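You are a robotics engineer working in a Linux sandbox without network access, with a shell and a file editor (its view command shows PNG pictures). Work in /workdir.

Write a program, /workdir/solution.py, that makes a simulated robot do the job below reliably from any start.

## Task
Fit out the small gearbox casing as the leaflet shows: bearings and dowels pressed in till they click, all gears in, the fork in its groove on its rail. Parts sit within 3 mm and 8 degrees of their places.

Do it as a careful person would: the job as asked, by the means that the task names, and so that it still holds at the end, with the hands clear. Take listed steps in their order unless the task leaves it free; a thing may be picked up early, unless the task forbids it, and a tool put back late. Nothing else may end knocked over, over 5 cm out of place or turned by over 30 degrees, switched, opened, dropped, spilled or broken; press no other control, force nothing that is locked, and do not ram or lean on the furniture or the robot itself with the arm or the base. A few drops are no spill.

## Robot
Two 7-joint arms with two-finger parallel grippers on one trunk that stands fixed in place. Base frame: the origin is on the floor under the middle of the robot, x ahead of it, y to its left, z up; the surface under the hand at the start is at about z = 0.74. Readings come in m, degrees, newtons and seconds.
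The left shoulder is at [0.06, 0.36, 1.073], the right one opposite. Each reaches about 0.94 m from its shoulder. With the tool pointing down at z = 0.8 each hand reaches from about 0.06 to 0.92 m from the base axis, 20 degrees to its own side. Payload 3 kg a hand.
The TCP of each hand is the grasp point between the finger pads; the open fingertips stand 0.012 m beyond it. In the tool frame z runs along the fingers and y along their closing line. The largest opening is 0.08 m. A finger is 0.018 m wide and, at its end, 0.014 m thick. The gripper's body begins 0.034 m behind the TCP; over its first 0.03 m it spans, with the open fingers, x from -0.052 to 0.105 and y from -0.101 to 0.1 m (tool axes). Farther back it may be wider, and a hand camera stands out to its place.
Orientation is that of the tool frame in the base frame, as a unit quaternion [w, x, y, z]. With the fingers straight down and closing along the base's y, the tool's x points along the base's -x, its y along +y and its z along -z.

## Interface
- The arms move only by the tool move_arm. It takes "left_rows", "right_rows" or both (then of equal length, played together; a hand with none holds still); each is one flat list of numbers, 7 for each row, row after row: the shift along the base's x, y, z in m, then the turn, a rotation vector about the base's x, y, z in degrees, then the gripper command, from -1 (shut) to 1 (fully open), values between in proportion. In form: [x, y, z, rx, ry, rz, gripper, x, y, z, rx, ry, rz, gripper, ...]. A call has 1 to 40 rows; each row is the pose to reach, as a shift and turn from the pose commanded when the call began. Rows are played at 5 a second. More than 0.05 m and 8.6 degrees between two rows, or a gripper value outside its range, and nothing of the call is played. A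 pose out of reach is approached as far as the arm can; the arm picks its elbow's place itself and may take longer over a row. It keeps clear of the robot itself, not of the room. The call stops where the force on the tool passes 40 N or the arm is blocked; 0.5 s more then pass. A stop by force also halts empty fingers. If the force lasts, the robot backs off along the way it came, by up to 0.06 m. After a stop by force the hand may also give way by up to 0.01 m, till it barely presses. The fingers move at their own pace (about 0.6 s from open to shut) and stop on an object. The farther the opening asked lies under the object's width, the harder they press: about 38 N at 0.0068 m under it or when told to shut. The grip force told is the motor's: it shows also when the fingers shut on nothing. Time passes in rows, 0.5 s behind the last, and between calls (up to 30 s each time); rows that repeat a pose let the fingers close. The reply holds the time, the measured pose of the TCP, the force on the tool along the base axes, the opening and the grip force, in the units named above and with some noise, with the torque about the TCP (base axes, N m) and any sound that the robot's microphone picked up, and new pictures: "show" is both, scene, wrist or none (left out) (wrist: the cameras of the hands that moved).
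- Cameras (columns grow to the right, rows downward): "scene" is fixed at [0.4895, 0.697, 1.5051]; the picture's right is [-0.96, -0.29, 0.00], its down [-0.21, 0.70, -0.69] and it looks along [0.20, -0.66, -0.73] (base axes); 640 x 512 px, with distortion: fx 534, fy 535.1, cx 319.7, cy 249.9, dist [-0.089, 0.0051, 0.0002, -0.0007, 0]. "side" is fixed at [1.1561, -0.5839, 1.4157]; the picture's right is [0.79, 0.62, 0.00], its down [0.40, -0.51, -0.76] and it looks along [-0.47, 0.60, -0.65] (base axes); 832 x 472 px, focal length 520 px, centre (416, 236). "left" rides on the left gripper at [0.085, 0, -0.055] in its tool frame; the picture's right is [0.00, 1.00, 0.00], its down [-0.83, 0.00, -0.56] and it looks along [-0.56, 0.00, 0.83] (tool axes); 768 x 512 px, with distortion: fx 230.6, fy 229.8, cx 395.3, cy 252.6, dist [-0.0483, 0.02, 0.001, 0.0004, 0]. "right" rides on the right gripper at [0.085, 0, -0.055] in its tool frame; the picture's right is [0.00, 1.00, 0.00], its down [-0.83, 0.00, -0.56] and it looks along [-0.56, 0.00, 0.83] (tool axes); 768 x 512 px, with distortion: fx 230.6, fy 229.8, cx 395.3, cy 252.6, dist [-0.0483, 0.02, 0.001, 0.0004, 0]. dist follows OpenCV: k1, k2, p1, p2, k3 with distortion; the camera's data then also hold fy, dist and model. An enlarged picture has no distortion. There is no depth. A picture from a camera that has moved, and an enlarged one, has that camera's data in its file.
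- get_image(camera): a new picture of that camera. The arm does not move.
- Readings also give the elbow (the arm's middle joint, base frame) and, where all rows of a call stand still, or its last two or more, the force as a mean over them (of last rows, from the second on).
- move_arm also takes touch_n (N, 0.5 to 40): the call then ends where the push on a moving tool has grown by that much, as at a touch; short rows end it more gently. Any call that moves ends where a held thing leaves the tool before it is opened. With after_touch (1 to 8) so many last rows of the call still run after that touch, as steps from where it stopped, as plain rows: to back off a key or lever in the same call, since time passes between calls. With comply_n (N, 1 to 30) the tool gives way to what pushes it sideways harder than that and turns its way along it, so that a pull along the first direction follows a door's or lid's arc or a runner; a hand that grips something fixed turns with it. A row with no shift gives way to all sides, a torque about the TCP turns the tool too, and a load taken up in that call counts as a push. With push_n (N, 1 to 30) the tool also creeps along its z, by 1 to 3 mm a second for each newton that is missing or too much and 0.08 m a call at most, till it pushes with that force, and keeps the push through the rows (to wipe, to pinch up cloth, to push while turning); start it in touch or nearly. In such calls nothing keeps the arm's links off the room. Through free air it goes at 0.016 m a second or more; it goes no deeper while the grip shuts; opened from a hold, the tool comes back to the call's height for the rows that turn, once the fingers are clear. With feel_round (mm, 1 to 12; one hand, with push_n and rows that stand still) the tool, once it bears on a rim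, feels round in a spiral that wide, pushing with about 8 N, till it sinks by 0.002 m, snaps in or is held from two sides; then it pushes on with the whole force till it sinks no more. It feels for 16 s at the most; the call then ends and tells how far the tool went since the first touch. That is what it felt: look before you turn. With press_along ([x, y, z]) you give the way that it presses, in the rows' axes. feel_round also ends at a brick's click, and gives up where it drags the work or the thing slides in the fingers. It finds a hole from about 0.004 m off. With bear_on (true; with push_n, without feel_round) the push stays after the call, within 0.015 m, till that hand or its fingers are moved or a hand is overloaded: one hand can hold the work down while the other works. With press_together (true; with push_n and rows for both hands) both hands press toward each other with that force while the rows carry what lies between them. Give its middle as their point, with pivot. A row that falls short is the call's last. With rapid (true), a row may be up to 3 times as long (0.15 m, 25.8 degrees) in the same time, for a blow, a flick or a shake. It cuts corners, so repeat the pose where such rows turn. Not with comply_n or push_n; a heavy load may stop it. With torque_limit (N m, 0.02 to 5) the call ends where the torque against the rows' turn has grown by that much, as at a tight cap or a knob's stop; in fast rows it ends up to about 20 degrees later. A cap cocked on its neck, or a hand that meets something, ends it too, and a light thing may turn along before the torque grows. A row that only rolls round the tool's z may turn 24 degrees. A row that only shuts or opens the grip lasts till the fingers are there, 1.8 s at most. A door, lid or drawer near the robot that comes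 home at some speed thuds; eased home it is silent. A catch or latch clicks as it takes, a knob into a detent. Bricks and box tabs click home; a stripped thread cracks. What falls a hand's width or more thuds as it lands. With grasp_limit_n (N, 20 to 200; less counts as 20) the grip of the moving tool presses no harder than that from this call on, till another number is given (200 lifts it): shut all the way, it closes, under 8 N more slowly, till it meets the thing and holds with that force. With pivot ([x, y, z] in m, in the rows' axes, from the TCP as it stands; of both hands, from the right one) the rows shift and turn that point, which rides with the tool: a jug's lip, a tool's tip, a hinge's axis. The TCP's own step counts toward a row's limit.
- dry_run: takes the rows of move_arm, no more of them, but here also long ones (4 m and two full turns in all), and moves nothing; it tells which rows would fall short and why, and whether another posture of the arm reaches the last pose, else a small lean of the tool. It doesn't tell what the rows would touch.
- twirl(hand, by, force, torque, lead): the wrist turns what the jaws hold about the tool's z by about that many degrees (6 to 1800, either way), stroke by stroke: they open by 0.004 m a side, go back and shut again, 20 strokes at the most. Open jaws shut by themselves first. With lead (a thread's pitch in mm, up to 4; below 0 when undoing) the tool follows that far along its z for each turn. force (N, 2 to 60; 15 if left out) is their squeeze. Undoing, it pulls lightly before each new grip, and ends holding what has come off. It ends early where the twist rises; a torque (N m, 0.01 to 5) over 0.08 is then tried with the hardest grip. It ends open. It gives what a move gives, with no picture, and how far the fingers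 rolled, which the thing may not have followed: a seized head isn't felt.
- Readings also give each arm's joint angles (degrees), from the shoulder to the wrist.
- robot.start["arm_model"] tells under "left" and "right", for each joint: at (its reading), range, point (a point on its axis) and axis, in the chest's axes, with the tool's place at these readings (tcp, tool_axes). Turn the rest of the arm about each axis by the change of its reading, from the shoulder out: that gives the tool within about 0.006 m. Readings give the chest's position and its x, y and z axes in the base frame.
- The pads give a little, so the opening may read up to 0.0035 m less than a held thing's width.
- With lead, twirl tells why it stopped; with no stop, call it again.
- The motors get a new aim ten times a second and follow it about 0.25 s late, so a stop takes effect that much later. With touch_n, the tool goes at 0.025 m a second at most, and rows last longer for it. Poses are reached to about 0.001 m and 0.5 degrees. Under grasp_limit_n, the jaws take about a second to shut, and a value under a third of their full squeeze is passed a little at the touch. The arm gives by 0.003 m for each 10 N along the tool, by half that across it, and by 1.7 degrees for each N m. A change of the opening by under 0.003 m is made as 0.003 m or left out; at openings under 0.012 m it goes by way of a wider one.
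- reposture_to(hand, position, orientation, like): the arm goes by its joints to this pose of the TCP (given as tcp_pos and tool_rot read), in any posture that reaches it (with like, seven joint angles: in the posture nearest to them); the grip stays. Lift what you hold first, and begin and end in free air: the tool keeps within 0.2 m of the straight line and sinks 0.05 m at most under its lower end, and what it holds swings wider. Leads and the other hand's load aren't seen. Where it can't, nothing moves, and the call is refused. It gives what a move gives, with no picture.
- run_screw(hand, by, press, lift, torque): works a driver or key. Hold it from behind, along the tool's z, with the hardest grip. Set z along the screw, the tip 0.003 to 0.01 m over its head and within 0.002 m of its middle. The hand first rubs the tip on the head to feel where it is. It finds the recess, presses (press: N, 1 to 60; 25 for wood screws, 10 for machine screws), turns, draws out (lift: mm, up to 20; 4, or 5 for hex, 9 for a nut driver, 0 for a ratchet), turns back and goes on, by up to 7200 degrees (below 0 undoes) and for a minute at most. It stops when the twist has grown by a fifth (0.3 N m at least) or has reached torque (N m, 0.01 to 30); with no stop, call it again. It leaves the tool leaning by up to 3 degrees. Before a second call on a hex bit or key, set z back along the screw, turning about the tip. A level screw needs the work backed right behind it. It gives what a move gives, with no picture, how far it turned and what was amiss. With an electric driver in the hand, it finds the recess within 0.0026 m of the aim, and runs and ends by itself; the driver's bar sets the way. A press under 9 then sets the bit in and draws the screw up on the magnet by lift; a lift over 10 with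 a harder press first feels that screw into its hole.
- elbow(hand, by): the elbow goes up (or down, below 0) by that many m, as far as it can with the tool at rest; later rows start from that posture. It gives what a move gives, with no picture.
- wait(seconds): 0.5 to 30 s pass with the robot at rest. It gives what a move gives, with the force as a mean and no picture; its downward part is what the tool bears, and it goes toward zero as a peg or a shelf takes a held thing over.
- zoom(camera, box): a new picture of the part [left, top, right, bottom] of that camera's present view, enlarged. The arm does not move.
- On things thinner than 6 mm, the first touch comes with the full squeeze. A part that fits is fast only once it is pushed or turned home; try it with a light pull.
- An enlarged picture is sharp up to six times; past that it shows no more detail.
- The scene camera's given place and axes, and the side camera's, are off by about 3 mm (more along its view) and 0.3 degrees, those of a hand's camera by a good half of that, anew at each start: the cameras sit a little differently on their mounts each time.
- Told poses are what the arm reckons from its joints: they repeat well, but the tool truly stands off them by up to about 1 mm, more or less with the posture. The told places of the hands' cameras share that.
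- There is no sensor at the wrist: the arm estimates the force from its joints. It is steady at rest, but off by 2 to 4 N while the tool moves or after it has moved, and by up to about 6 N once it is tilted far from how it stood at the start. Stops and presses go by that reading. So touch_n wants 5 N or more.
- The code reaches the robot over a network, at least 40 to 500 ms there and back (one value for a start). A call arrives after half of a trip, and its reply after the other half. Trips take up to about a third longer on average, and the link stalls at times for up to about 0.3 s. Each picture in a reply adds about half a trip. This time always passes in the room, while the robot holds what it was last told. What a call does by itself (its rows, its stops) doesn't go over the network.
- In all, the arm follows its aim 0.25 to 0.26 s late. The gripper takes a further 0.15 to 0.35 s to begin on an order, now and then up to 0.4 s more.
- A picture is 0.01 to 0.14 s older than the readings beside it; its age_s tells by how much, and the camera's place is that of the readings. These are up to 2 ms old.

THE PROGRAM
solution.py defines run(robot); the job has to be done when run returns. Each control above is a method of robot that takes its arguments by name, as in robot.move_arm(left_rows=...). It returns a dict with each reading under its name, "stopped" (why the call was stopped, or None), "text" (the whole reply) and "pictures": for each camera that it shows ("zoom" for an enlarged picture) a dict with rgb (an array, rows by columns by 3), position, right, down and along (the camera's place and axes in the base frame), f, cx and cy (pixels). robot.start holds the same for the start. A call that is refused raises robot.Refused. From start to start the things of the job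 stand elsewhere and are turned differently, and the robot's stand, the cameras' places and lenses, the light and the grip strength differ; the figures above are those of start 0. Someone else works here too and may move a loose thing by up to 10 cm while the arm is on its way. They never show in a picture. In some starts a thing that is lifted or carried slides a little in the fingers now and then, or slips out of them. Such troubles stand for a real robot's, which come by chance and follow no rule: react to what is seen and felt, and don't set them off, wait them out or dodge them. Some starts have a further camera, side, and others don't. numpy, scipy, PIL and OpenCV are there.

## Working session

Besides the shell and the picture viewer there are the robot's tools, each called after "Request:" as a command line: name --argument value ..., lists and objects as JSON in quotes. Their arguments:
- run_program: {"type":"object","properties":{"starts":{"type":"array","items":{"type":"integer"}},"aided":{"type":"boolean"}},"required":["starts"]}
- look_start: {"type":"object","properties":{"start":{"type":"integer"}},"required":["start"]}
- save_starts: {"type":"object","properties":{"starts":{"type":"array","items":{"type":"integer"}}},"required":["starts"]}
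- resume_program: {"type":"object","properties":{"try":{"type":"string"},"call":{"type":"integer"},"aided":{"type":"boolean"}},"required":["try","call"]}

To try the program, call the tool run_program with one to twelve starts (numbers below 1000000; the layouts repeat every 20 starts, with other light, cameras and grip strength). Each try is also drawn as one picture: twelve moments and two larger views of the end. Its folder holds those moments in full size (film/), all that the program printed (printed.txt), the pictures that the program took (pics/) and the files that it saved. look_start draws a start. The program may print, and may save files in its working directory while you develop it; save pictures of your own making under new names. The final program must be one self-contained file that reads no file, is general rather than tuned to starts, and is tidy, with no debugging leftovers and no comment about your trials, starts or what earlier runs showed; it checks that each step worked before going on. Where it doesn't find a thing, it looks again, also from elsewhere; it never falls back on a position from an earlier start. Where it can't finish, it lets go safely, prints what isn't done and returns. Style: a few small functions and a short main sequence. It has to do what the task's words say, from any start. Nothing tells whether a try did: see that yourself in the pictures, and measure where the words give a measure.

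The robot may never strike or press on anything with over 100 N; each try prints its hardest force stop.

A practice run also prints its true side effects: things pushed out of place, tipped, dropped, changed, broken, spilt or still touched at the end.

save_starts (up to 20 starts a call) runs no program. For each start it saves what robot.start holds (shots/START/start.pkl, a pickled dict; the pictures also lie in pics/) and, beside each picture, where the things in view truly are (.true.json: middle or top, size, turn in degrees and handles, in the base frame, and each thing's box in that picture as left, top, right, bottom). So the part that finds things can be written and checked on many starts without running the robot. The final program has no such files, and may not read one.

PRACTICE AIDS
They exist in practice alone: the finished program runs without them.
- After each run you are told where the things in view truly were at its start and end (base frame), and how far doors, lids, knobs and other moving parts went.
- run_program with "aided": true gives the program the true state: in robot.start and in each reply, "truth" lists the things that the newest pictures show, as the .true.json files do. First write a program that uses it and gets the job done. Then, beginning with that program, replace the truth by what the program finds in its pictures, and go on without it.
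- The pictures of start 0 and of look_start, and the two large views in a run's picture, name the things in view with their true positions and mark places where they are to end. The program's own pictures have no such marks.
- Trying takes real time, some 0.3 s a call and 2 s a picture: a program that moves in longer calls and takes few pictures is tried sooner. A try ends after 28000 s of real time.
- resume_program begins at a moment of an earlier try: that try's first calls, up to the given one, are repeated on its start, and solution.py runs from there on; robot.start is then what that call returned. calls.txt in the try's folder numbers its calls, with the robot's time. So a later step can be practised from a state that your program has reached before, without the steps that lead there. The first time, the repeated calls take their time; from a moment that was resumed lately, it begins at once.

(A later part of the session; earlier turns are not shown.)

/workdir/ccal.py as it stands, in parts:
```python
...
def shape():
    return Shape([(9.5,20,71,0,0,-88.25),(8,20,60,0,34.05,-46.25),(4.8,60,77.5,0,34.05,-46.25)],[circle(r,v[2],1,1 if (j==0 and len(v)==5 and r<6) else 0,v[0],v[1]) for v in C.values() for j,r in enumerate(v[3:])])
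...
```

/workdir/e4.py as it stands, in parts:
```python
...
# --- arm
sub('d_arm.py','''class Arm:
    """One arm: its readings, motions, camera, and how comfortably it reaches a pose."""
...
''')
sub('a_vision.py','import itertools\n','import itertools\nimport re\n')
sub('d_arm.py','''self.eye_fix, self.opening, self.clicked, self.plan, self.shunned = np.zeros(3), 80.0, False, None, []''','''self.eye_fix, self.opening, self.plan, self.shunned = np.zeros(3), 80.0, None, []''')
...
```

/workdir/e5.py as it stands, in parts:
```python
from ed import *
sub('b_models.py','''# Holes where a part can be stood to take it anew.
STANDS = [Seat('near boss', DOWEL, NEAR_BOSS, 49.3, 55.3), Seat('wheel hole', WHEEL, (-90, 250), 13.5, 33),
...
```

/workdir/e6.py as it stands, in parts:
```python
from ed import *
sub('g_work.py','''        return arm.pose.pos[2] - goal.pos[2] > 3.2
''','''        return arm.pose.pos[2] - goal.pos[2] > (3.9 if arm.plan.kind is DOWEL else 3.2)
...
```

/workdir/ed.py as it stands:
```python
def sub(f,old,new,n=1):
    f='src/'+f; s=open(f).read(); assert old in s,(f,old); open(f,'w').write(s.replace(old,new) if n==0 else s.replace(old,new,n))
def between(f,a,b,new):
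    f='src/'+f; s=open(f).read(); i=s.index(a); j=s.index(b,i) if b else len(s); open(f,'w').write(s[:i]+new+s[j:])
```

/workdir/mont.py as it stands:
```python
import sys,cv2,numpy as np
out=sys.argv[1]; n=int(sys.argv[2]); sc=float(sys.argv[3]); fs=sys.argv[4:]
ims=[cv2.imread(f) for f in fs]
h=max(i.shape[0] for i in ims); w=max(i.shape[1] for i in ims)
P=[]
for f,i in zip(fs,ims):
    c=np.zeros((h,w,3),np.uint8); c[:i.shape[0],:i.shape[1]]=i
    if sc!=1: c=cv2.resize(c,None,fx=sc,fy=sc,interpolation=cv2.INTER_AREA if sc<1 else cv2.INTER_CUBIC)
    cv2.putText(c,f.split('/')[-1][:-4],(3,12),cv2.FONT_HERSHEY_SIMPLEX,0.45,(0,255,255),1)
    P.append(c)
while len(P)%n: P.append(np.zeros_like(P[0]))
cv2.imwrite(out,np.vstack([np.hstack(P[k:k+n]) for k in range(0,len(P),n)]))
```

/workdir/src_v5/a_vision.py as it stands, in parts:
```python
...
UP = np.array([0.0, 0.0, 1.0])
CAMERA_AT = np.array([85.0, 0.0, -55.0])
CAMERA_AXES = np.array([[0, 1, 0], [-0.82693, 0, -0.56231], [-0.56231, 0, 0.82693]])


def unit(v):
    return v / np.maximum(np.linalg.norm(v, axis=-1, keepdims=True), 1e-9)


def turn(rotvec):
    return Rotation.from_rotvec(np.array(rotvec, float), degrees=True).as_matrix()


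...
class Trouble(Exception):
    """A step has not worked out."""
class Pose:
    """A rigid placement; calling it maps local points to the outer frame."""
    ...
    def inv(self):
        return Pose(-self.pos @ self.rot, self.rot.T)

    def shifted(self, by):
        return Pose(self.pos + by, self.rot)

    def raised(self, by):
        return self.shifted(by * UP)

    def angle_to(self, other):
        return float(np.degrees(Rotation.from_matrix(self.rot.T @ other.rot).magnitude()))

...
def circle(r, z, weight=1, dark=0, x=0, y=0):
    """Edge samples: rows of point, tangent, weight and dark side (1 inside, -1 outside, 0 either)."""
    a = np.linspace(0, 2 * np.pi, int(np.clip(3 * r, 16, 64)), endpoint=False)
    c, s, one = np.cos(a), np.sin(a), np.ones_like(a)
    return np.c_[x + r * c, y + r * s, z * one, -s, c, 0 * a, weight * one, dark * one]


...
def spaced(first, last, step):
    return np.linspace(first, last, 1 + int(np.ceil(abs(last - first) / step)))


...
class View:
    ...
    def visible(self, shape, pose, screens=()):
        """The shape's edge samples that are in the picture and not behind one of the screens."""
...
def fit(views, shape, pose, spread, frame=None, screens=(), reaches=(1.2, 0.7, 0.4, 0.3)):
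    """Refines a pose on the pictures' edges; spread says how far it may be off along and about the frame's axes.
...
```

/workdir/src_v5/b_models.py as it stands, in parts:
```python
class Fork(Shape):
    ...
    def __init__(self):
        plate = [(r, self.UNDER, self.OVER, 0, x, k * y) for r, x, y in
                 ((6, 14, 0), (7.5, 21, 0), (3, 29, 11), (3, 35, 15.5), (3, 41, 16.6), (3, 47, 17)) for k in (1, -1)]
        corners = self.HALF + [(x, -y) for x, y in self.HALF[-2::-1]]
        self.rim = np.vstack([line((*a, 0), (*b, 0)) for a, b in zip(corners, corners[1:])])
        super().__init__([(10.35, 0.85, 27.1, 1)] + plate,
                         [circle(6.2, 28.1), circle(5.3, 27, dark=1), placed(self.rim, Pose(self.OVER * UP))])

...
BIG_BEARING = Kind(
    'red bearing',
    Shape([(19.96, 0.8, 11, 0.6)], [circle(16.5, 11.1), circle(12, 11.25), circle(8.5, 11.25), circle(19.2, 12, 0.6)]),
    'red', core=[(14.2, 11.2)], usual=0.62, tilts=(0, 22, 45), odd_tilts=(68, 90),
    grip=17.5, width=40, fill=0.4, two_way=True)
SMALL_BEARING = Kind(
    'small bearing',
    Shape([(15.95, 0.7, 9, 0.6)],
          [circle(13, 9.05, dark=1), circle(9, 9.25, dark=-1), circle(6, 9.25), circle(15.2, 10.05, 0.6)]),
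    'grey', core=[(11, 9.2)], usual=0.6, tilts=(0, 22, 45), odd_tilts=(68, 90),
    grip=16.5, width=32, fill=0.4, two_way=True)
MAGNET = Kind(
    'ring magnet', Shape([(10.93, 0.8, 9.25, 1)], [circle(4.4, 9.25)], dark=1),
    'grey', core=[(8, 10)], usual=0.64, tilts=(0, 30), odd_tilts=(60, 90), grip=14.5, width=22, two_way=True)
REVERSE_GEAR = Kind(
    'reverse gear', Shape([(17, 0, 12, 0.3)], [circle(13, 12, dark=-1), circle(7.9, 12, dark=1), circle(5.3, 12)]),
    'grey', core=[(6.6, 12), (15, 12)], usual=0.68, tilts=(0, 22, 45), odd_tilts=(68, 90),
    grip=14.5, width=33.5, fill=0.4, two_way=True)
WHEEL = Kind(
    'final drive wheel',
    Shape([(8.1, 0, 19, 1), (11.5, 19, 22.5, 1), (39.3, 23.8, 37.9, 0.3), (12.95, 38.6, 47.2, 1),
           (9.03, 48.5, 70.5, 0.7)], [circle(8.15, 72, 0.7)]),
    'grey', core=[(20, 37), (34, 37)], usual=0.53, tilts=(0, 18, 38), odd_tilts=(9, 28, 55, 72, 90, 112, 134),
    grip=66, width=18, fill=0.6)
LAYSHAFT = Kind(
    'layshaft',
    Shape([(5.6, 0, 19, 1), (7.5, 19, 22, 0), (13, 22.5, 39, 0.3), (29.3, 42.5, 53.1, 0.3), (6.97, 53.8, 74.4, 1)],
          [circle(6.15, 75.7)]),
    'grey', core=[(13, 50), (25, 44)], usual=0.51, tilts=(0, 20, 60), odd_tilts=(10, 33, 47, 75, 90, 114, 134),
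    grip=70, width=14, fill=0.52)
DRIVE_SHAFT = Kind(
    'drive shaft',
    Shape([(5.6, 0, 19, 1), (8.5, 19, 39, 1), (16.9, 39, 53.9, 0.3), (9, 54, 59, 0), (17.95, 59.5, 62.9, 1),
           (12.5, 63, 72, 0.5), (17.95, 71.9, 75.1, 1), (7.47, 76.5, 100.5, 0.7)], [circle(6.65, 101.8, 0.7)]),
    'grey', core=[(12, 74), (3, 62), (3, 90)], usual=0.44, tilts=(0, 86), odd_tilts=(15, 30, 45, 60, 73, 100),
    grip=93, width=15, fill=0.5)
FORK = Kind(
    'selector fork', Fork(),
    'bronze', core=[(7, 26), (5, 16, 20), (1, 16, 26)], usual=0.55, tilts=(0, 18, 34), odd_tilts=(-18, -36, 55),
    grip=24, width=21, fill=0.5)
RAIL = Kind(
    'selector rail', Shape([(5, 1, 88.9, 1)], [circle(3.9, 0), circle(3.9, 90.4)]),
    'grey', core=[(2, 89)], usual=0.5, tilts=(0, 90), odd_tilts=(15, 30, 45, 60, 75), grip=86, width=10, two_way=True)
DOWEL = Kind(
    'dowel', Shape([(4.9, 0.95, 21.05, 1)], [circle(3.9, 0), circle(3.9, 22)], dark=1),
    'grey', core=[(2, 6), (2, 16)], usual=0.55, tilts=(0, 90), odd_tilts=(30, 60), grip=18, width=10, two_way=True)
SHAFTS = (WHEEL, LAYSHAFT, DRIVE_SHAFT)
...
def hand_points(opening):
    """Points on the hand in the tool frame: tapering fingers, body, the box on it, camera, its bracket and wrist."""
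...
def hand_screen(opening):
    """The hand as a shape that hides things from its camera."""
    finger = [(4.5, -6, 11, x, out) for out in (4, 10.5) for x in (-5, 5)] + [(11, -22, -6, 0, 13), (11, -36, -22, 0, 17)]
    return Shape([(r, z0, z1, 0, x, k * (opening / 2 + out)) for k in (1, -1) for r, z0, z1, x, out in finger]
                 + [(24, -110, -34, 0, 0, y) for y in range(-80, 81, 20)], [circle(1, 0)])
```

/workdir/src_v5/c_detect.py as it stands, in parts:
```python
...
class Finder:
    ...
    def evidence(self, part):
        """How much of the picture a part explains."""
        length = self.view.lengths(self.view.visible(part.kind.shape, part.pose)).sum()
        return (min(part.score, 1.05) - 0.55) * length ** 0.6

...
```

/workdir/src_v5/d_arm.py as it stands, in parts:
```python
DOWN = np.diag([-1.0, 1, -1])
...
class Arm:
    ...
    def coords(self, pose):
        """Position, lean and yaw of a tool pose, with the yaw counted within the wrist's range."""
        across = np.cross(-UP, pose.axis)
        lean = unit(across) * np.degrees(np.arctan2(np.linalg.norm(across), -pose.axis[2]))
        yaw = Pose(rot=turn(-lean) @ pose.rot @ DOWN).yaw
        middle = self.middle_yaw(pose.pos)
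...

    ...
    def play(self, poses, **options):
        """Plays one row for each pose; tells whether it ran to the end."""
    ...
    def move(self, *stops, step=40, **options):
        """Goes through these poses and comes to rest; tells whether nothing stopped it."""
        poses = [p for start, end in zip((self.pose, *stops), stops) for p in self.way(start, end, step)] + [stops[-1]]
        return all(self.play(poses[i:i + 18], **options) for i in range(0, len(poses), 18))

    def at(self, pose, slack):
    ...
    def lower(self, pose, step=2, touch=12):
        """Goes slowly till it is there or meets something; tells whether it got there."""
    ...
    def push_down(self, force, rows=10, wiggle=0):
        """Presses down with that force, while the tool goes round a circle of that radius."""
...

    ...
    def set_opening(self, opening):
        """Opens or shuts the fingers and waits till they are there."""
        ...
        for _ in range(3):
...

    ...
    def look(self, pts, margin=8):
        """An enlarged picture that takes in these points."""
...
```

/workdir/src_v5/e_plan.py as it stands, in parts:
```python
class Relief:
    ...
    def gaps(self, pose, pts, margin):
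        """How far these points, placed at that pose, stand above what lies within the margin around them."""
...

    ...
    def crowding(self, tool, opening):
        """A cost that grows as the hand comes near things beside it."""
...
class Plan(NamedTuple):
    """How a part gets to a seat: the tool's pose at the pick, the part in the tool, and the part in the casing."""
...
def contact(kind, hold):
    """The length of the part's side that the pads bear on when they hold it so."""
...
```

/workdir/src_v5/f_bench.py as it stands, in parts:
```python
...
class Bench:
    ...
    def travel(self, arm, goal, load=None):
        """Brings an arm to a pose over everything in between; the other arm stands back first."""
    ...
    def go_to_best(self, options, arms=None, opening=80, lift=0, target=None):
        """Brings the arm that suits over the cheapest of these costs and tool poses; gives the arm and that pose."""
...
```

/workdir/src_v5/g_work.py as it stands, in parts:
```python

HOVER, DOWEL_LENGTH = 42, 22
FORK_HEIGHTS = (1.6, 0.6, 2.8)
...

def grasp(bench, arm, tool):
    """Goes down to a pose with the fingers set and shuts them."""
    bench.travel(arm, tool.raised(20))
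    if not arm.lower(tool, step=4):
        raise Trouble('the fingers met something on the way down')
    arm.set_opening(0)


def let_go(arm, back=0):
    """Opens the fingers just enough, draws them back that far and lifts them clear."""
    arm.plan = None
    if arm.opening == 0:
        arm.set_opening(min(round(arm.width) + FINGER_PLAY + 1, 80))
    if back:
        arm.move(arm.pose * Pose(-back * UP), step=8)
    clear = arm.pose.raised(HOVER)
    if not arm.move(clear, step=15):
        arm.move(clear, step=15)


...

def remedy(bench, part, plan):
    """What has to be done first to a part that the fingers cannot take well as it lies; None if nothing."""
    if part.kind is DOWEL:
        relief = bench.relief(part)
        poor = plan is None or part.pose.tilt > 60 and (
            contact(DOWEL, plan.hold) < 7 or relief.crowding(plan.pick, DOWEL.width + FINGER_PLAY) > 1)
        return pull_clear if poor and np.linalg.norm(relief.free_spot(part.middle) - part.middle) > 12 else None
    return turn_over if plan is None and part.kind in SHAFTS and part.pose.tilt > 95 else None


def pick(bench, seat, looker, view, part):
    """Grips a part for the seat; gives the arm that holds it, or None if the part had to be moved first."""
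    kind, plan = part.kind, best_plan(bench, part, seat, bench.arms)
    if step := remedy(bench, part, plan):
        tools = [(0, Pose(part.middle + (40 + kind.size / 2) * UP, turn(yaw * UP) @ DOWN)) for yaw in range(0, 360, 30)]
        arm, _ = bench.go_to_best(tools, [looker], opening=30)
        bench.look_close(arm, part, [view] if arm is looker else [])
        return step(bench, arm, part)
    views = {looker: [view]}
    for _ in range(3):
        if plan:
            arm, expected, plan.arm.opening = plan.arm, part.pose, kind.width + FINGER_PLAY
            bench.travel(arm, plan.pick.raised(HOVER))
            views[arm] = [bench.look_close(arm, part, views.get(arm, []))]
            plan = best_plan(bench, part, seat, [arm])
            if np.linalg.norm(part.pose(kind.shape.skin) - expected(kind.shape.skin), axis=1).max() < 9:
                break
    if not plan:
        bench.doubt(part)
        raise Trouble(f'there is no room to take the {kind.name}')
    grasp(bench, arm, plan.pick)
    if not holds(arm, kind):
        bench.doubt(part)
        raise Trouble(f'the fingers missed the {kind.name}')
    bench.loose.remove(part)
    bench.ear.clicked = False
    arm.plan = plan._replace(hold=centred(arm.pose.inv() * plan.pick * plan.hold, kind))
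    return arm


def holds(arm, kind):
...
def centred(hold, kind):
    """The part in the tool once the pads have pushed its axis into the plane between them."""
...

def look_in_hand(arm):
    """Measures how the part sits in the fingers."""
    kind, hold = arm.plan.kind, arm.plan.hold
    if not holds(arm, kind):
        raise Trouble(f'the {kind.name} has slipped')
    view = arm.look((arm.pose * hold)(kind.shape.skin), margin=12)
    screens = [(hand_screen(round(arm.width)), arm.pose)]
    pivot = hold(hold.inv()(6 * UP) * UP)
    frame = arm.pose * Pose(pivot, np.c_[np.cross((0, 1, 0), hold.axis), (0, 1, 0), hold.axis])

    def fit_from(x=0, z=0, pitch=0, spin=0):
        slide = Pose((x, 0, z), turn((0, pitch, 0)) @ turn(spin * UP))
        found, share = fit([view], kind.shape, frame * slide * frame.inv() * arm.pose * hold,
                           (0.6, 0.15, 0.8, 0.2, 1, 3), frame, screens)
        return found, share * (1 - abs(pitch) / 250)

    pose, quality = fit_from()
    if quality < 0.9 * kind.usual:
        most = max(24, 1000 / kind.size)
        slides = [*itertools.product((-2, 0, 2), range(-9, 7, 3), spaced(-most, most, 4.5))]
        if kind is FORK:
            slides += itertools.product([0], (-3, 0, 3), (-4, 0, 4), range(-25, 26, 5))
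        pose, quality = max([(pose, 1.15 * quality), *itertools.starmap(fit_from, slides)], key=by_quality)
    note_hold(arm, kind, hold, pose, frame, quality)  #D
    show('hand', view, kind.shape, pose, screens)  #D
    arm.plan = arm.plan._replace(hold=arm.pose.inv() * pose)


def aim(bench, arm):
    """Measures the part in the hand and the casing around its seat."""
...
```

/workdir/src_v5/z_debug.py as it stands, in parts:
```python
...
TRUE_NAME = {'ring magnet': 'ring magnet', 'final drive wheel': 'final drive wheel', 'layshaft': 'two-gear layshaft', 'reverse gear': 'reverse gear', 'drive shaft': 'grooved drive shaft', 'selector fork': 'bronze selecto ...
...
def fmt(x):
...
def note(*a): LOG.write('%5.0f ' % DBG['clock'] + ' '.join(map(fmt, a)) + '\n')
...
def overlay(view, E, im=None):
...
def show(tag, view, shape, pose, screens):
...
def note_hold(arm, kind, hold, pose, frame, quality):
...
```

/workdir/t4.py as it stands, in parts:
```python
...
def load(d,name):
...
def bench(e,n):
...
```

```bash
cd /workdir && export OMP_NUM_THREADS=1 OPENBLAS_NUM_THREADS=1 && python - <<'E'
from ed import *
sub('a_vision.py',"""CAMERA_AT = np.array([85.0, 0.0, -55.0])
CAMERA_AXES = np.array([[0, 1, 0], [-0.82693, 0, -0.56231], [-0.56231, 0, 0.82693]])
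""","""CAMERA_AT = np.array([85.0, 0.0, -55.0])
CAMERA_AXES = Rotation.from_matrix([[0, 1, 0], [-0.82693, 0, -0.56231], [-0.56231, 0, 0.82693]]).as_matrix()
""")
sub('b_models.py',"((6, 14, 0), (7.5, 21, 0), (3, 29, 11),","((6, 14, 2), (7, 21, 3), (3, 29, 11),")
sub('d_arm.py',"""        return all(self.play(poses[i:i + 18], **options) for i in range(0, len(poses), 18))
""","""        return all(self.play(self.way(self.pose, poses[i], 45) + poses[i + 1:i + 18], **options)
                   for i in range(0, len(poses), 18))
""")
between('g_work.py','def grasp(','def let_go','''def grasp(bench, arm, part, tool):
    """Goes down to a pose with the fingers set, or far enough to have the part between them, and shuts them."""
    bench.travel(arm, tool.raised(20))
    if not arm.lower(tool, step=4):
        arm.move(arm.pose.raised(1.5))
        if contact(part.kind, arm.pose.inv() * part.pose) < 7:
            raise Trouble('the fingers met something on the way down')
    arm.set_opening(0)


''')
sub('g_work.py','grasp(bench, arm, tool)','grasp(bench, arm, part, tool)')
sub('g_work.py','grasp(bench, arm, plan.pick)','grasp(bench, arm, part, plan.pick)')
sub('g_work.py','def remedy(','''def drag_clear(bench, arm, part):
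    """Presses the shut fingers on a part that is hemmed in, and draws it to where it has more room."""
    relief, cloud = bench.relief(part), part.pose(part.kind.cloud)
    way = min(circle(DRAG, 0)[::2, :3], key=lambda way: sum(
        np.mean(relief.gaps(Pose(share * way), cloud, 8) < -4) for share in np.linspace(0.2, 1.4, 7)))
    top, options = cloud[cloud[:, 2] > cloud[:, 2].max() - 1.5].mean(0), []
    for yaw, lean, ahead in itertools.product(range(0, 360, 15), (0, 15), (0, 6, 12)):
        rot = turn(lean * np.cross(UP, unit(way))) @ turn(yaw * UP) @ DOWN
        tool = Pose(top + ahead * unit(way), rot)
        tool = tool.raised(top[2] + 1.5 - tool(hand_points(0))[:, 2].min())
        options.append((lean / 30 + ahead / 30 + relief.crowding(tool.shifted(way), 0), tool))
    arm, tool = bench.go_to_best(options, [arm], 0, 15, part)
    note('drag', way, arm.coords(tool))  #D
    arm.lower(tool)
    arm.push_down(8, rows=5)
    arm.move(arm.pose.shifted(way), step=3, push_n=8.0, press_along=[0, 0, -1])
    arm.move(arm.pose.raised(HOVER), step=15)
    part.pose = part.pose.shifted(way)


def remedy(''')
sub('g_work.py',"    return turn_over if plan is None and part.kind in SHAFTS and part.pose.tilt > 95 else None\n",
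"""    if plan is None and part.kind in SHAFTS and part.pose.tilt > 95:
        return turn_over
    return drag_clear if plan is None and part.score > 0.85 else None
""")
sub('g_work.py',"HOVER, DOWEL_LENGTH = 42, 22","HOVER, DRAG, DOWEL_LENGTH = 42, 35, 22")
between('g_work.py','def look_in_hand','def aim','''def look_in_hand(arm):
    """Measures how the part sits in the fingers."""
    kind, hold = arm.plan.kind, centred(arm.plan.hold, arm.plan.kind)
    if not holds(arm, kind):
        raise Trouble(f'the {kind.name} has slipped')
    view = arm.look((arm.pose * hold)(kind.shape.skin), margin=12)
    screens, axis = [(hand_screen(round(arm.width)), arm.pose)], unit(hold.axis * (1, 0, 1))
    frame = arm.pose * Pose(hold(hold.inv()(6 * UP) * UP), np.c_[np.cross((0, 1, 0), axis), (0, 1, 0), axis])

    def fit_from(x=0, z=0, pitch=0, spin=0):
        slide = Pose((x, 0, z), turn((0, pitch, 0)) @ turn(spin * UP))
        found, share = fit([view], kind.shape, frame * slide * frame.inv() * arm.pose * hold,
                           (0.6, 0.15, 0.8, 0.2, 1, 3), frame, screens)
        return found, share * (1 - abs(pitch) / 250)

    spins = range(-24, 25, 4) if kind is FORK else [0]
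    pose, quality = max((fit_from(spin=spin) for spin in spins), key=by_quality)
    if quality < 0.9 * kind.usual:
        most = max(24, 1000 / kind.size)
        slides = [*itertools.product((-2, 0, 2), range(-9, 7, 3), spaced(-most, most, 4.5))]
        if kind is FORK:
            slides += itertools.product([0], (-3, 0, 3), (-4, 0, 4), spins)
        pose, quality = max([(pose, 1.15 * quality), *itertools.starmap(fit_from, slides)], key=by_quality)
    note_hold(arm, kind, hold, pose, frame, quality)  #D
    show('hand', view, kind.shape, pose, screens)  #D
    arm.plan = arm.plan._replace(hold=arm.pose.inv() * pose)


''')
E
python build.py
cat > t9.py <<'E'
from t4 import *
import glob
K={k.name:k for k in (BIG_BEARING,SMALL_BEARING,MAGNET,REVERSE_GEAR,WHEEL,LAYSHAFT,DRIVE_SHAFT,FORK,RAIL,DOWEL)}
res=[]
def nh(arm,kind,hold,pose,frame,q): res.append((pose,q/kind.usual))
S.note_hold=nh
want=sys.argv[2] if len(sys.argv)>2 else 'selector fork'
for d in sorted(glob.glob('runs/'+sys.argv[1])):
    D=pickle.load(open(d+'/data.pkl','rb'))
    for name,e in D.items():
        if 'hand' in name and e['hold'][0]==want:
            v,e=load(d,name); a=arm(v,e); k=K[want]
            a.width=min(e['width'],key=lambda w:abs(w-k.width)); h=Pose(*e['hold'][1]); h.rot=Rotation.from_matrix(h.rot).as_matrix()
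            a.plan=Plan(0,a,k,None,h,None,None); t=time.time(); look_in_hand(a); p,q=res[-1]; old=Pose(*e['pose'])
            c=[20,0,14] if k is FORK else [0,0,round(k.shape.height+.6)/2]
            T=[np.array(t_['centre'])*1000 for t_ in e['truth'] if t_['name']==S.TRUE_NAME[want]]
            T=min(T,key=lambda x:np.linalg.norm(x-p(c))) if T else np.zeros(3)
            print(d[5:],name,'q %.2f'%q,'new-old',S.fmt(p(c)-old(c)),'ang %.1f'%p.angle_to(old),'new-true',S.fmt(p(c)-T),'old-true',S.fmt(old(c)-T),'%.1fs'%(time.time()-t))
E
python t9.py '024_*'
```

```text
1833 lines
024_start104 d069_hand q 0.82 new-old (0.03 -0.17 -0.35) ang 0.0 new-true (-0.12 0.57 0.45) old-true (-0.15 0.74 0.80) 3.0s
024_start104 d071_hand q 0.82 new-old (-0.01 -0.00 0.01) ang 0.0 new-true (0.96 0.63 0.24) old-true (0.96 0.63 0.23) 2.8s
024_start105 d075_hand q 0.82 new-old (-3.24 -0.06 -0.57) ang 9.3 new-true (1.49 -1.48 0.64) old-true (4.74 -1.42 1.21) 2.4s
024_start105 d077_hand q 0.86 new-old (5.4 -0.84 0.11) ang 15.6 new-true (10.2 -1.51 1.17) old-true (4.80 -0.67 1.05) 2.3s
024_start105 d079_hand q 0.84 new-old (-3.92 -0.35 -0.04) ang 11.3 new-true (0.71 -1.53 0.84) old-true (4.63 -1.18 0.87) 2.3s
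024_start105 d081_hand q 0.86 new-old (5.6 -0.92 0.28) ang 15.9 new-true (10.0 -1.51 1.31) old-true (4.45 -0.59 1.03) 2.1s
024_start105 d083_hand q 0.85 new-old (0.03 -0.18 0.35) ang 0.1 new-true (1.37 -0.96 1.10) old-true (1.34 -0.78 0.75) 2.1s
024_start105 d085_hand q 0.88 new-old (0.74 -2.76 1.89) ang 1.7 new-true (1.55 -0.84 0.11) old-true (0.81 1.93 -1.78) 2.2s
024_start105 d087_hand q 0.73 new-old (-2.71 -1.38 16.4) ang 26.7 new-true (0.91 -0.99 0.93) old-true (3.61 0.39 -15.5) 2.2s
024_start105 d091_hand q 0.91 new-old (-5.7 -0.95 0.63) ang 16.3 new-true (-5.5 -2.43 0.92) old-true (0.20 -1.49 0.29) 2.3s
024_start105 d093_hand q 0.86 new-old (0.00 -0.01 0.01) ang 0.0 new-true (-0.11 -1.59 0.53) old-true (-0.11 -1.58 0.51) 2.4s
024_start108 d070_hand q 0.99 new-old (-0.01 0.01 0.01) ang 0.0 new-true (0.94 0.05 0.19) old-true (0.95 0.04 0.18) 2.7s
024_start108 d072_hand q 0.99 new-old (-0.00 0.02 0.02) ang 0.0 new-true (1.42 -0.01 -0.67) old-true (1.43 -0.02 -0.69) 2.9s
024_start109 d070_hand q 0.81 new-old (-0.67 1.26 1.18) ang 2.1 new-true (0.70 -0.55 -0.64) old-true (1.37 -1.81 -1.81) 2.8s
024_start109 d072_hand q 0.82 new-old (0.00 0.18 0.12) ang 0.3 new-true (1.25 -0.38 -1.21) old-true (1.25 -0.56 -1.33) 2.8s
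024_start109 d074_hand q 0.88 new-old (-0.00 0.59 0.43) ang 0.8 new-true (0.81 -0.09 -1.29) old-true (0.82 -0.68 -1.72) 2.8s
024_start112 d071_hand q 0.80 new-old (-0.03 0.02 0.03) ang 0.0 new-true (1.19 0.98 -0.30) old-true (1.22 0.96 -0.32) 3.7s
024_start112 d073_hand q 0.86 new-old (-0.00 0.09 0.06) ang 0.1 new-true (1.00 0.24 0.26) old-true (1.00 0.15 0.20) 3.4s
024_start112 d075_hand q 0.83 new-old (0.02 0.21 0.12) ang 0.3 new-true (1.32 0.65 -0.64) old-true (1.30 0.43 -0.75) 3.0s
024_start114 d066_hand q 0.92 new-old (-0.17 0.05 0.08) ang 0.4 new-true (0.38 -0.16 -0.64) old-true (0.54 -0.21 -0.72) 3.0s
024_start114 d068_hand q 0.96 new-old (-0.00 0.02 0.03) ang 0.0 new-true (0.45 0.08 -0.65) old-true (0.45 0.06 -0.68) 3.1s
024_start115 d070_hand q 0.97 new-old (-0.08 0.05 0.01) ang 0.2 new-true (-0.25 -0.29 -0.27) old-true (-0.18 -0.34 -0.28) 2.3s
024_start115 d072_hand q 1.03 new-old (-6.9 -1.18 -0.04) ang 20.0 new-true (-6.4 -1.78 -0.38) old-true (0.52 -0.60 -0.34) 0.1s
024_start115 d074_hand q 0.98 new-old (0.03 0.10 0.04) ang 0.1 new-true (0.64 0.06 -0.80) old-true (0.61 -0.04 -0.84) 0.1s
024_start115 d076_hand q 0.99 new-old (6.4 1.19 0.59) ang 19.0 new-true (6.9 -1.36 -0.55) old-true (0.49 -2.55 -1.14) 0.1s
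024_start115 d078_hand q 0.98 new-old (-6.0 3.39 2.55) ang 16.2 new-true (0.83 -0.42 -1.17) old-true (6.8 -3.81 -3.72) 2.0s
024_start115 d080_hand q 0.87 new-old (-11.5 2.11 3.93) ang 23.7 new-true (5.9 0.67 -0.65) old-true (17.4 -1.43 -4.57) 1.9s
024_start115 d087_hand q 0.80 new-old (-0.00 -0.03 -0.07) ang 0.0 new-true (0.79 -0.10 -0.22) old-true (0.79 -0.07 -0.15) 2.7s
024_start115 d089_hand q 0.77 new-old (0.01 -0.00 0.00) ang 0.1 new-true (0.22 -1.33 -1.13) old-true (0.21 -1.33 -1.13) 2.8s
024_start115 d091_hand q 0.81 new-old (0.06 -0.03 -0.02) ang 0.1 new-true (0.41 -0.60 -0.57) old-true (0.35 -0.57 -0.55) 2.7s
024_start115 d093_hand q 0.78 new-old (0.18 -0.05 0.15) ang 0.2 new-true (0.67 -0.83 -0.97) old-true (0.49 -0.78 -1.12) 2.6s
024_start116 d082_hand q 0.97 new-old (-0.02 -0.06 0.04) ang 0.0 new-true (-0.81 1.29 0.07) old-true (-0.79 1.35 0.02) 2.3s
024_start116 d084_hand q 1.00 new-old (0.00 -0.02 0.03) ang 0.0 new-true (-0.79 1.61 0.29) old-true (-0.79 1.63 0.26) 2.2s
024_start117 d066_hand q 0.88 new-old (-0.00 0.04 0.05) ang 0.1 new-true (0.98 -0.03 -0.56) old-true (0.99 -0.07 -0.61) 2.7s
024_start117 d068_hand q 0.87 new-old (0.02 0.03 0.02) ang 0.0 new-true (0.37 0.01 -0.37) old-true (0.35 -0.02 -0.39) 2.7s
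024_start125 d070_hand q 0.93 new-old (2.45 -0.27 0.14) ang 7.2 new-true (-0.22 -1.40 1.20) old-true (-2.67 -1.13 1.06) 2.2s
024_start125 d072_hand q 0.98 new-old (-3.38 -0.38 0.02) ang 9.7 new-true (-6.0 -0.72 1.35) old-true (-2.65 -0.34 1.32) 2.2s
024_start125 d074_hand q 0.94 new-old (-3.54 -0.29 0.12) ang 10.1 new-true (-5.1 -1.51 1.47) old-true (-1.59 -1.22 1.35) 2.2s
024_start125 d076_hand q 1.00 new-old (-7.8 -1.28 0.98) ang 23.3 new-true (-9.1 -2.69 1.41) old-true (-1.31 -1.42 0.44) 2.2s
024_start137 d069_hand q 0.93 new-old (-0.07 0.15 0.24) ang 0.8 new-true (0.30 1.83 0.04) old-true (0.37 1.67 -0.20) 2.6s
024_start137 d071_hand q 0.93 new-old (0.02 -0.00 -0.00) ang 0.1 new-true (0.38 1.63 -0.25) old-true (0.36 1.64 -0.24) 2.6s
```

```bash
cd /workdir && export OMP_NUM_THREADS=1 OPENBLAS_NUM_THREADS=1 && python - <<'E'
from ed import *
sub('g_work.py',"""    spins = range(-24, 25, 4) if kind is FORK else [0]
    pose, quality = max((fit_from(spin=spin) for spin in spins), key=by_quality)
""","""    def evidence(result):
        return (result[1] - 0.3) * view.visible(kind.shape, result[0], screens)[:, 6].sum()

    pose, quality = fit_from()
""")
sub('g_work.py',"""        if kind is FORK:
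            slides += itertools.product([0], (-3, 0, 3), (-4, 0, 4), spins)
        pose, quality = max([(pose, 1.15 * quality), *itertools.starmap(fit_from, slides)], key=by_quality)
""","""        pose, quality = max([(pose, 1.15 * quality), *itertools.starmap(fit_from, slides)], key=by_quality)
    if kind is FORK:
        spun = (fit([view], kind.shape, pose * Pose(rot=turn(spin * UP)), (0.3, 0.15, 0.3, 0.2, 0.5, 3), frame, screens)
                for spin in range(-28, 29, 4))
        pose, quality = max(spun, key=evidence)
""")
E
python build.py; python t9.py '024_start1[012]5'; python t9.py '021_*' | awk '{print $1,$2,$3,$4,$9,$10,$11,$12,$13,$14,$15,$16,$17,$18}'
```

```text
1837 lines
024_start105 d075_hand q 0.74 new-old (-3.58 -0.11 -0.01) ang 10.2 new-true (1.15 -1.53 1.20) old-true (4.74 -1.42 1.21) 1.5s
024_start105 d077_hand q 0.75 new-old (5.4 -0.76 0.05) ang 15.7 new-true (10.2 -1.43 1.10) old-true (4.80 -0.67 1.05) 1.5s
024_start105 d079_hand q 0.76 new-old (-3.73 -0.31 -0.27) ang 10.8 new-true (0.90 -1.49 0.60) old-true (4.63 -1.18 0.87) 1.5s
024_start105 d081_hand q 0.75 new-old (5.5 -0.86 0.21) ang 15.9 new-true (10.0 -1.45 1.24) old-true (4.45 -0.59 1.03) 1.6s
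024_start105 d083_hand q 0.74 new-old (7.2 -0.29 0.94) ang 20.3 new-true (8.5 -1.07 1.70) old-true (1.34 -0.78 0.75) 1.7s
024_start105 d085_hand q 0.76 new-old (0.74 -2.77 1.88) ang 1.7 new-true (1.55 -0.84 0.11) old-true (0.81 1.93 -1.78) 1.7s
024_start105 d087_hand q 0.74 new-old (-2.71 -1.36 16.4) ang 26.7 new-true (0.90 -0.97 0.91) old-true (3.61 0.39 -15.5) 1.6s
024_start105 d091_hand q 0.78 new-old (0.01 0.02 -0.05) ang 0.1 new-true (0.21 -1.47 0.24) old-true (0.20 -1.49 0.29) 1.5s
024_start105 d093_hand q 0.76 new-old (0.01 0.00 -0.01) ang 0.1 new-true (-0.10 -1.57 0.50) old-true (-0.11 -1.58 0.51) 1.5s
024_start115 d070_hand q 1.05 new-old (1.15 0.13 0.04) ang 3.4 new-true (0.97 -0.21 -0.24) old-true (-0.18 -0.34 -0.28) 1.3s
024_start115 d072_hand q 0.97 new-old (0.01 0.05 0.03) ang 0.2 new-true (0.53 -0.55 -0.31) old-true (0.52 -0.60 -0.34) 0.1s
024_start115 d074_hand q 0.99 new-old (0.03 0.12 0.05) ang 0.0 new-true (0.64 0.08 -0.79) old-true (0.61 -0.04 -0.84) 0.1s
024_start115 d076_hand q 1.00 new-old (6.4 1.21 0.60) ang 19.0 new-true (6.8 -1.34 -0.54) old-true (0.49 -2.55 -1.14) 0.1s
024_start115 d078_hand q 1.01 new-old (0.58 2.27 2.53) ang 7.3 new-true (7.4 -1.54 -1.19) old-true (6.8 -3.81 -3.72) 1.3s
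024_start115 d080_hand q 0.95 new-old (-18.3 1.09 4.01) ang 43.1 new-true (-0.86 -0.35 -0.56) old-true (17.4 -1.43 -4.57) 1.3s
024_start115 d087_hand q 0.70 new-old (0.05 -0.08 -0.18) ang 0.1 new-true (0.84 -0.15 -0.32) old-true (0.79 -0.07 -0.15) 1.8s
024_start115 d089_hand q 0.77 new-old (0.04 0.07 0.08) ang 0.2 new-true (0.24 -1.26 -1.05) old-true (0.21 -1.33 -1.13) 1.8s
024_start115 d091_hand q 0.72 new-old (0.08 0.02 0.05) ang 0.2 new-true (0.43 -0.55 -0.50) old-true (0.35 -0.57 -0.55) 1.8s
024_start115 d093_hand q 0.69 new-old (0.20 -0.11 0.06) ang 0.3 new-true (0.70 -0.90 -1.06) old-true (0.49 -0.78 -1.12) 1.7s
024_start125 d070_hand q 0.80 new-old (6.8 -1.36 0.08) ang 20.1 new-true (4.17 -2.49 1.14) old-true (-2.67 -1.13 1.06) 1.5s
024_start125 d072_hand q 0.85 new-old (-7.6 -1.68 0.22) ang 22.3 new-true (-10.3 -2.02 1.54) old-true (-2.65 -0.34 1.32) 1.5s
024_start125 d074_hand q 0.84 new-old (1.49 -0.31 0.17) ang 4.4 new-true (-0.10 -1.53 1.52) old-true (-1.59 -1.22 1.35) 1.5s
024_start125 d076_hand q 0.88 new-old (-7.8 -1.32 1.01) ang 23.3 new-true (-9.1 -2.74 1.45) old-true (-1.31 -1.42 0.44) 1.4s
021_start77 d075_hand q 0.80 ang 0.2 new-true (-1.47 0.20 -0.55) old-true (-1.46 0.18 -0.56)
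021_start77 d077_hand q 0.81 ang 0.0 new-true (-0.78 -0.05 -0.38) old-true (-0.78 -0.08 -0.41)
021_start82 d066_hand q 0.69 ang 0.1 new-true (-0.47 -0.53 -0.57) old-true (-0.42 -0.55 -0.59)
021_start82 d068_hand q 0.70 ang 0.1 new-true (-0.15 -0.65 -0.10) old-true (-0.21 -0.64 -0.05)
021_start84 d169_hand q 0.87 ang 0.0 new-true (-0.39 0.69 0.48) old-true (-0.36 0.70 0.52)
021_start84 d171_hand q 0.88 ang 0.0 new-true (0.07 -0.17 0.97) old-true (0.08 -0.16 0.98)
021_start87 d066_hand q 0.86 ang 0.0 new-true (-0.77 1.07 -0.61) old-true (-0.77 1.07 -0.60)
021_start87 d068_hand q 0.86 ang 0.1 new-true (-0.11 1.06 -1.00) old-true (-0.10 1.09 -0.97)
021_start88 d072_hand q 0.85 ang 0.1 new-true (-0.12 0.46 -0.76) old-true (-0.11 0.45 -0.79)
021_start88 d074_hand q 0.86 ang 0.0 new-true (-1.27 0.58 -0.17) old-true (-1.27 0.56 -0.20)
021_start92 d071_hand q 0.73 ang 0.1 new-true (0.62 -2.00 -0.22) old-true (0.69 -2.13 -0.32)
021_start92 d073_hand q 0.76 ang 0.1 new-true (0.16 -2.13 -0.94) old-true (0.18 -2.21 -0.99)
021_start92 d075_hand q 0.74 ang 0.3 new-true (-0.13 -2.32 -0.96) old-true (-0.13 -2.52 -1.11)
021_start93 d069_hand q 0.69 ang 0.1 new-true (-0.90 1.07 -0.83) old-true (-0.89 1.06 -0.82)
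021_start93 d071_hand q 0.70 ang 0.0 new-true (-0.78 0.72 -1.15) old-true (-0.81 0.74 -1.10)
021_start95 d070_hand q 0.86 ang 0.1 new-true (0.40 0.61 -0.58) old-true (0.39 0.63 -0.56)
021_start95 d072_hand q 0.85 ang 0.1 new-true (0.66 1.00 0.05) old-true (0.66 1.00 0.05)
021_start96 d069_hand q 0.86 ang 0.4 new-true (-0.43 0.64 0.02) old-true (-0.33 0.70 -0.07)
021_start96 d071_hand q 0.84 ang 0.7 new-true (-0.46 0.29 0.38) old-true (-0.24 0.30 0.40)
021_start97 d069_hand q 0.87 ang 0.2 new-true (-0.58 -0.21 -0.92) old-true (-0.57 -0.18 -0.87)
021_start97 d071_hand q 0.78 ang 0.1 new-true (-1.05 -0.10 -0.73) old-true (-1.07 -0.15 -0.77)
021_start98 d072_hand q 0.86 ang 0.1 new-true (-0.34 0.99 -0.48) old-true (-0.32 0.93 -0.58)
021_start98 d074_hand q 0.83 ang 0.0 new-true (0.22 0.94 -0.94) old-true (0.23 0.92 -0.99)
```

```bash
cd /workdir && export OMP_NUM_THREADS=1 OPENBLAS_NUM_THREADS=1 && cat >> t9.py <<'E'
            if len(sys.argv)>3:
                im=S.overlay(v,v.visible(k.shape,p,[(hand_screen(round(a.width)),a.pose)])); cv2.imwrite('/tmp/o_%s_%s.jpg'%(d[-3:],name[:4]),im[:,:,::-1])
E
rm -f /tmp/o_*; python t9.py '024_start1[02]5' 'selector fork' 1 >/dev/null; python mont.py m1.png 3 0.7 /tmp/o_105_d075.jpg /tmp/o_105_d077.jpg /tmp/o_105_d083.jpg /tmp/o_125_d070.jpg /tmp/o_125_d072.jpg /tmp/o_125_d074.jpg
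```

```text
(no output)
```

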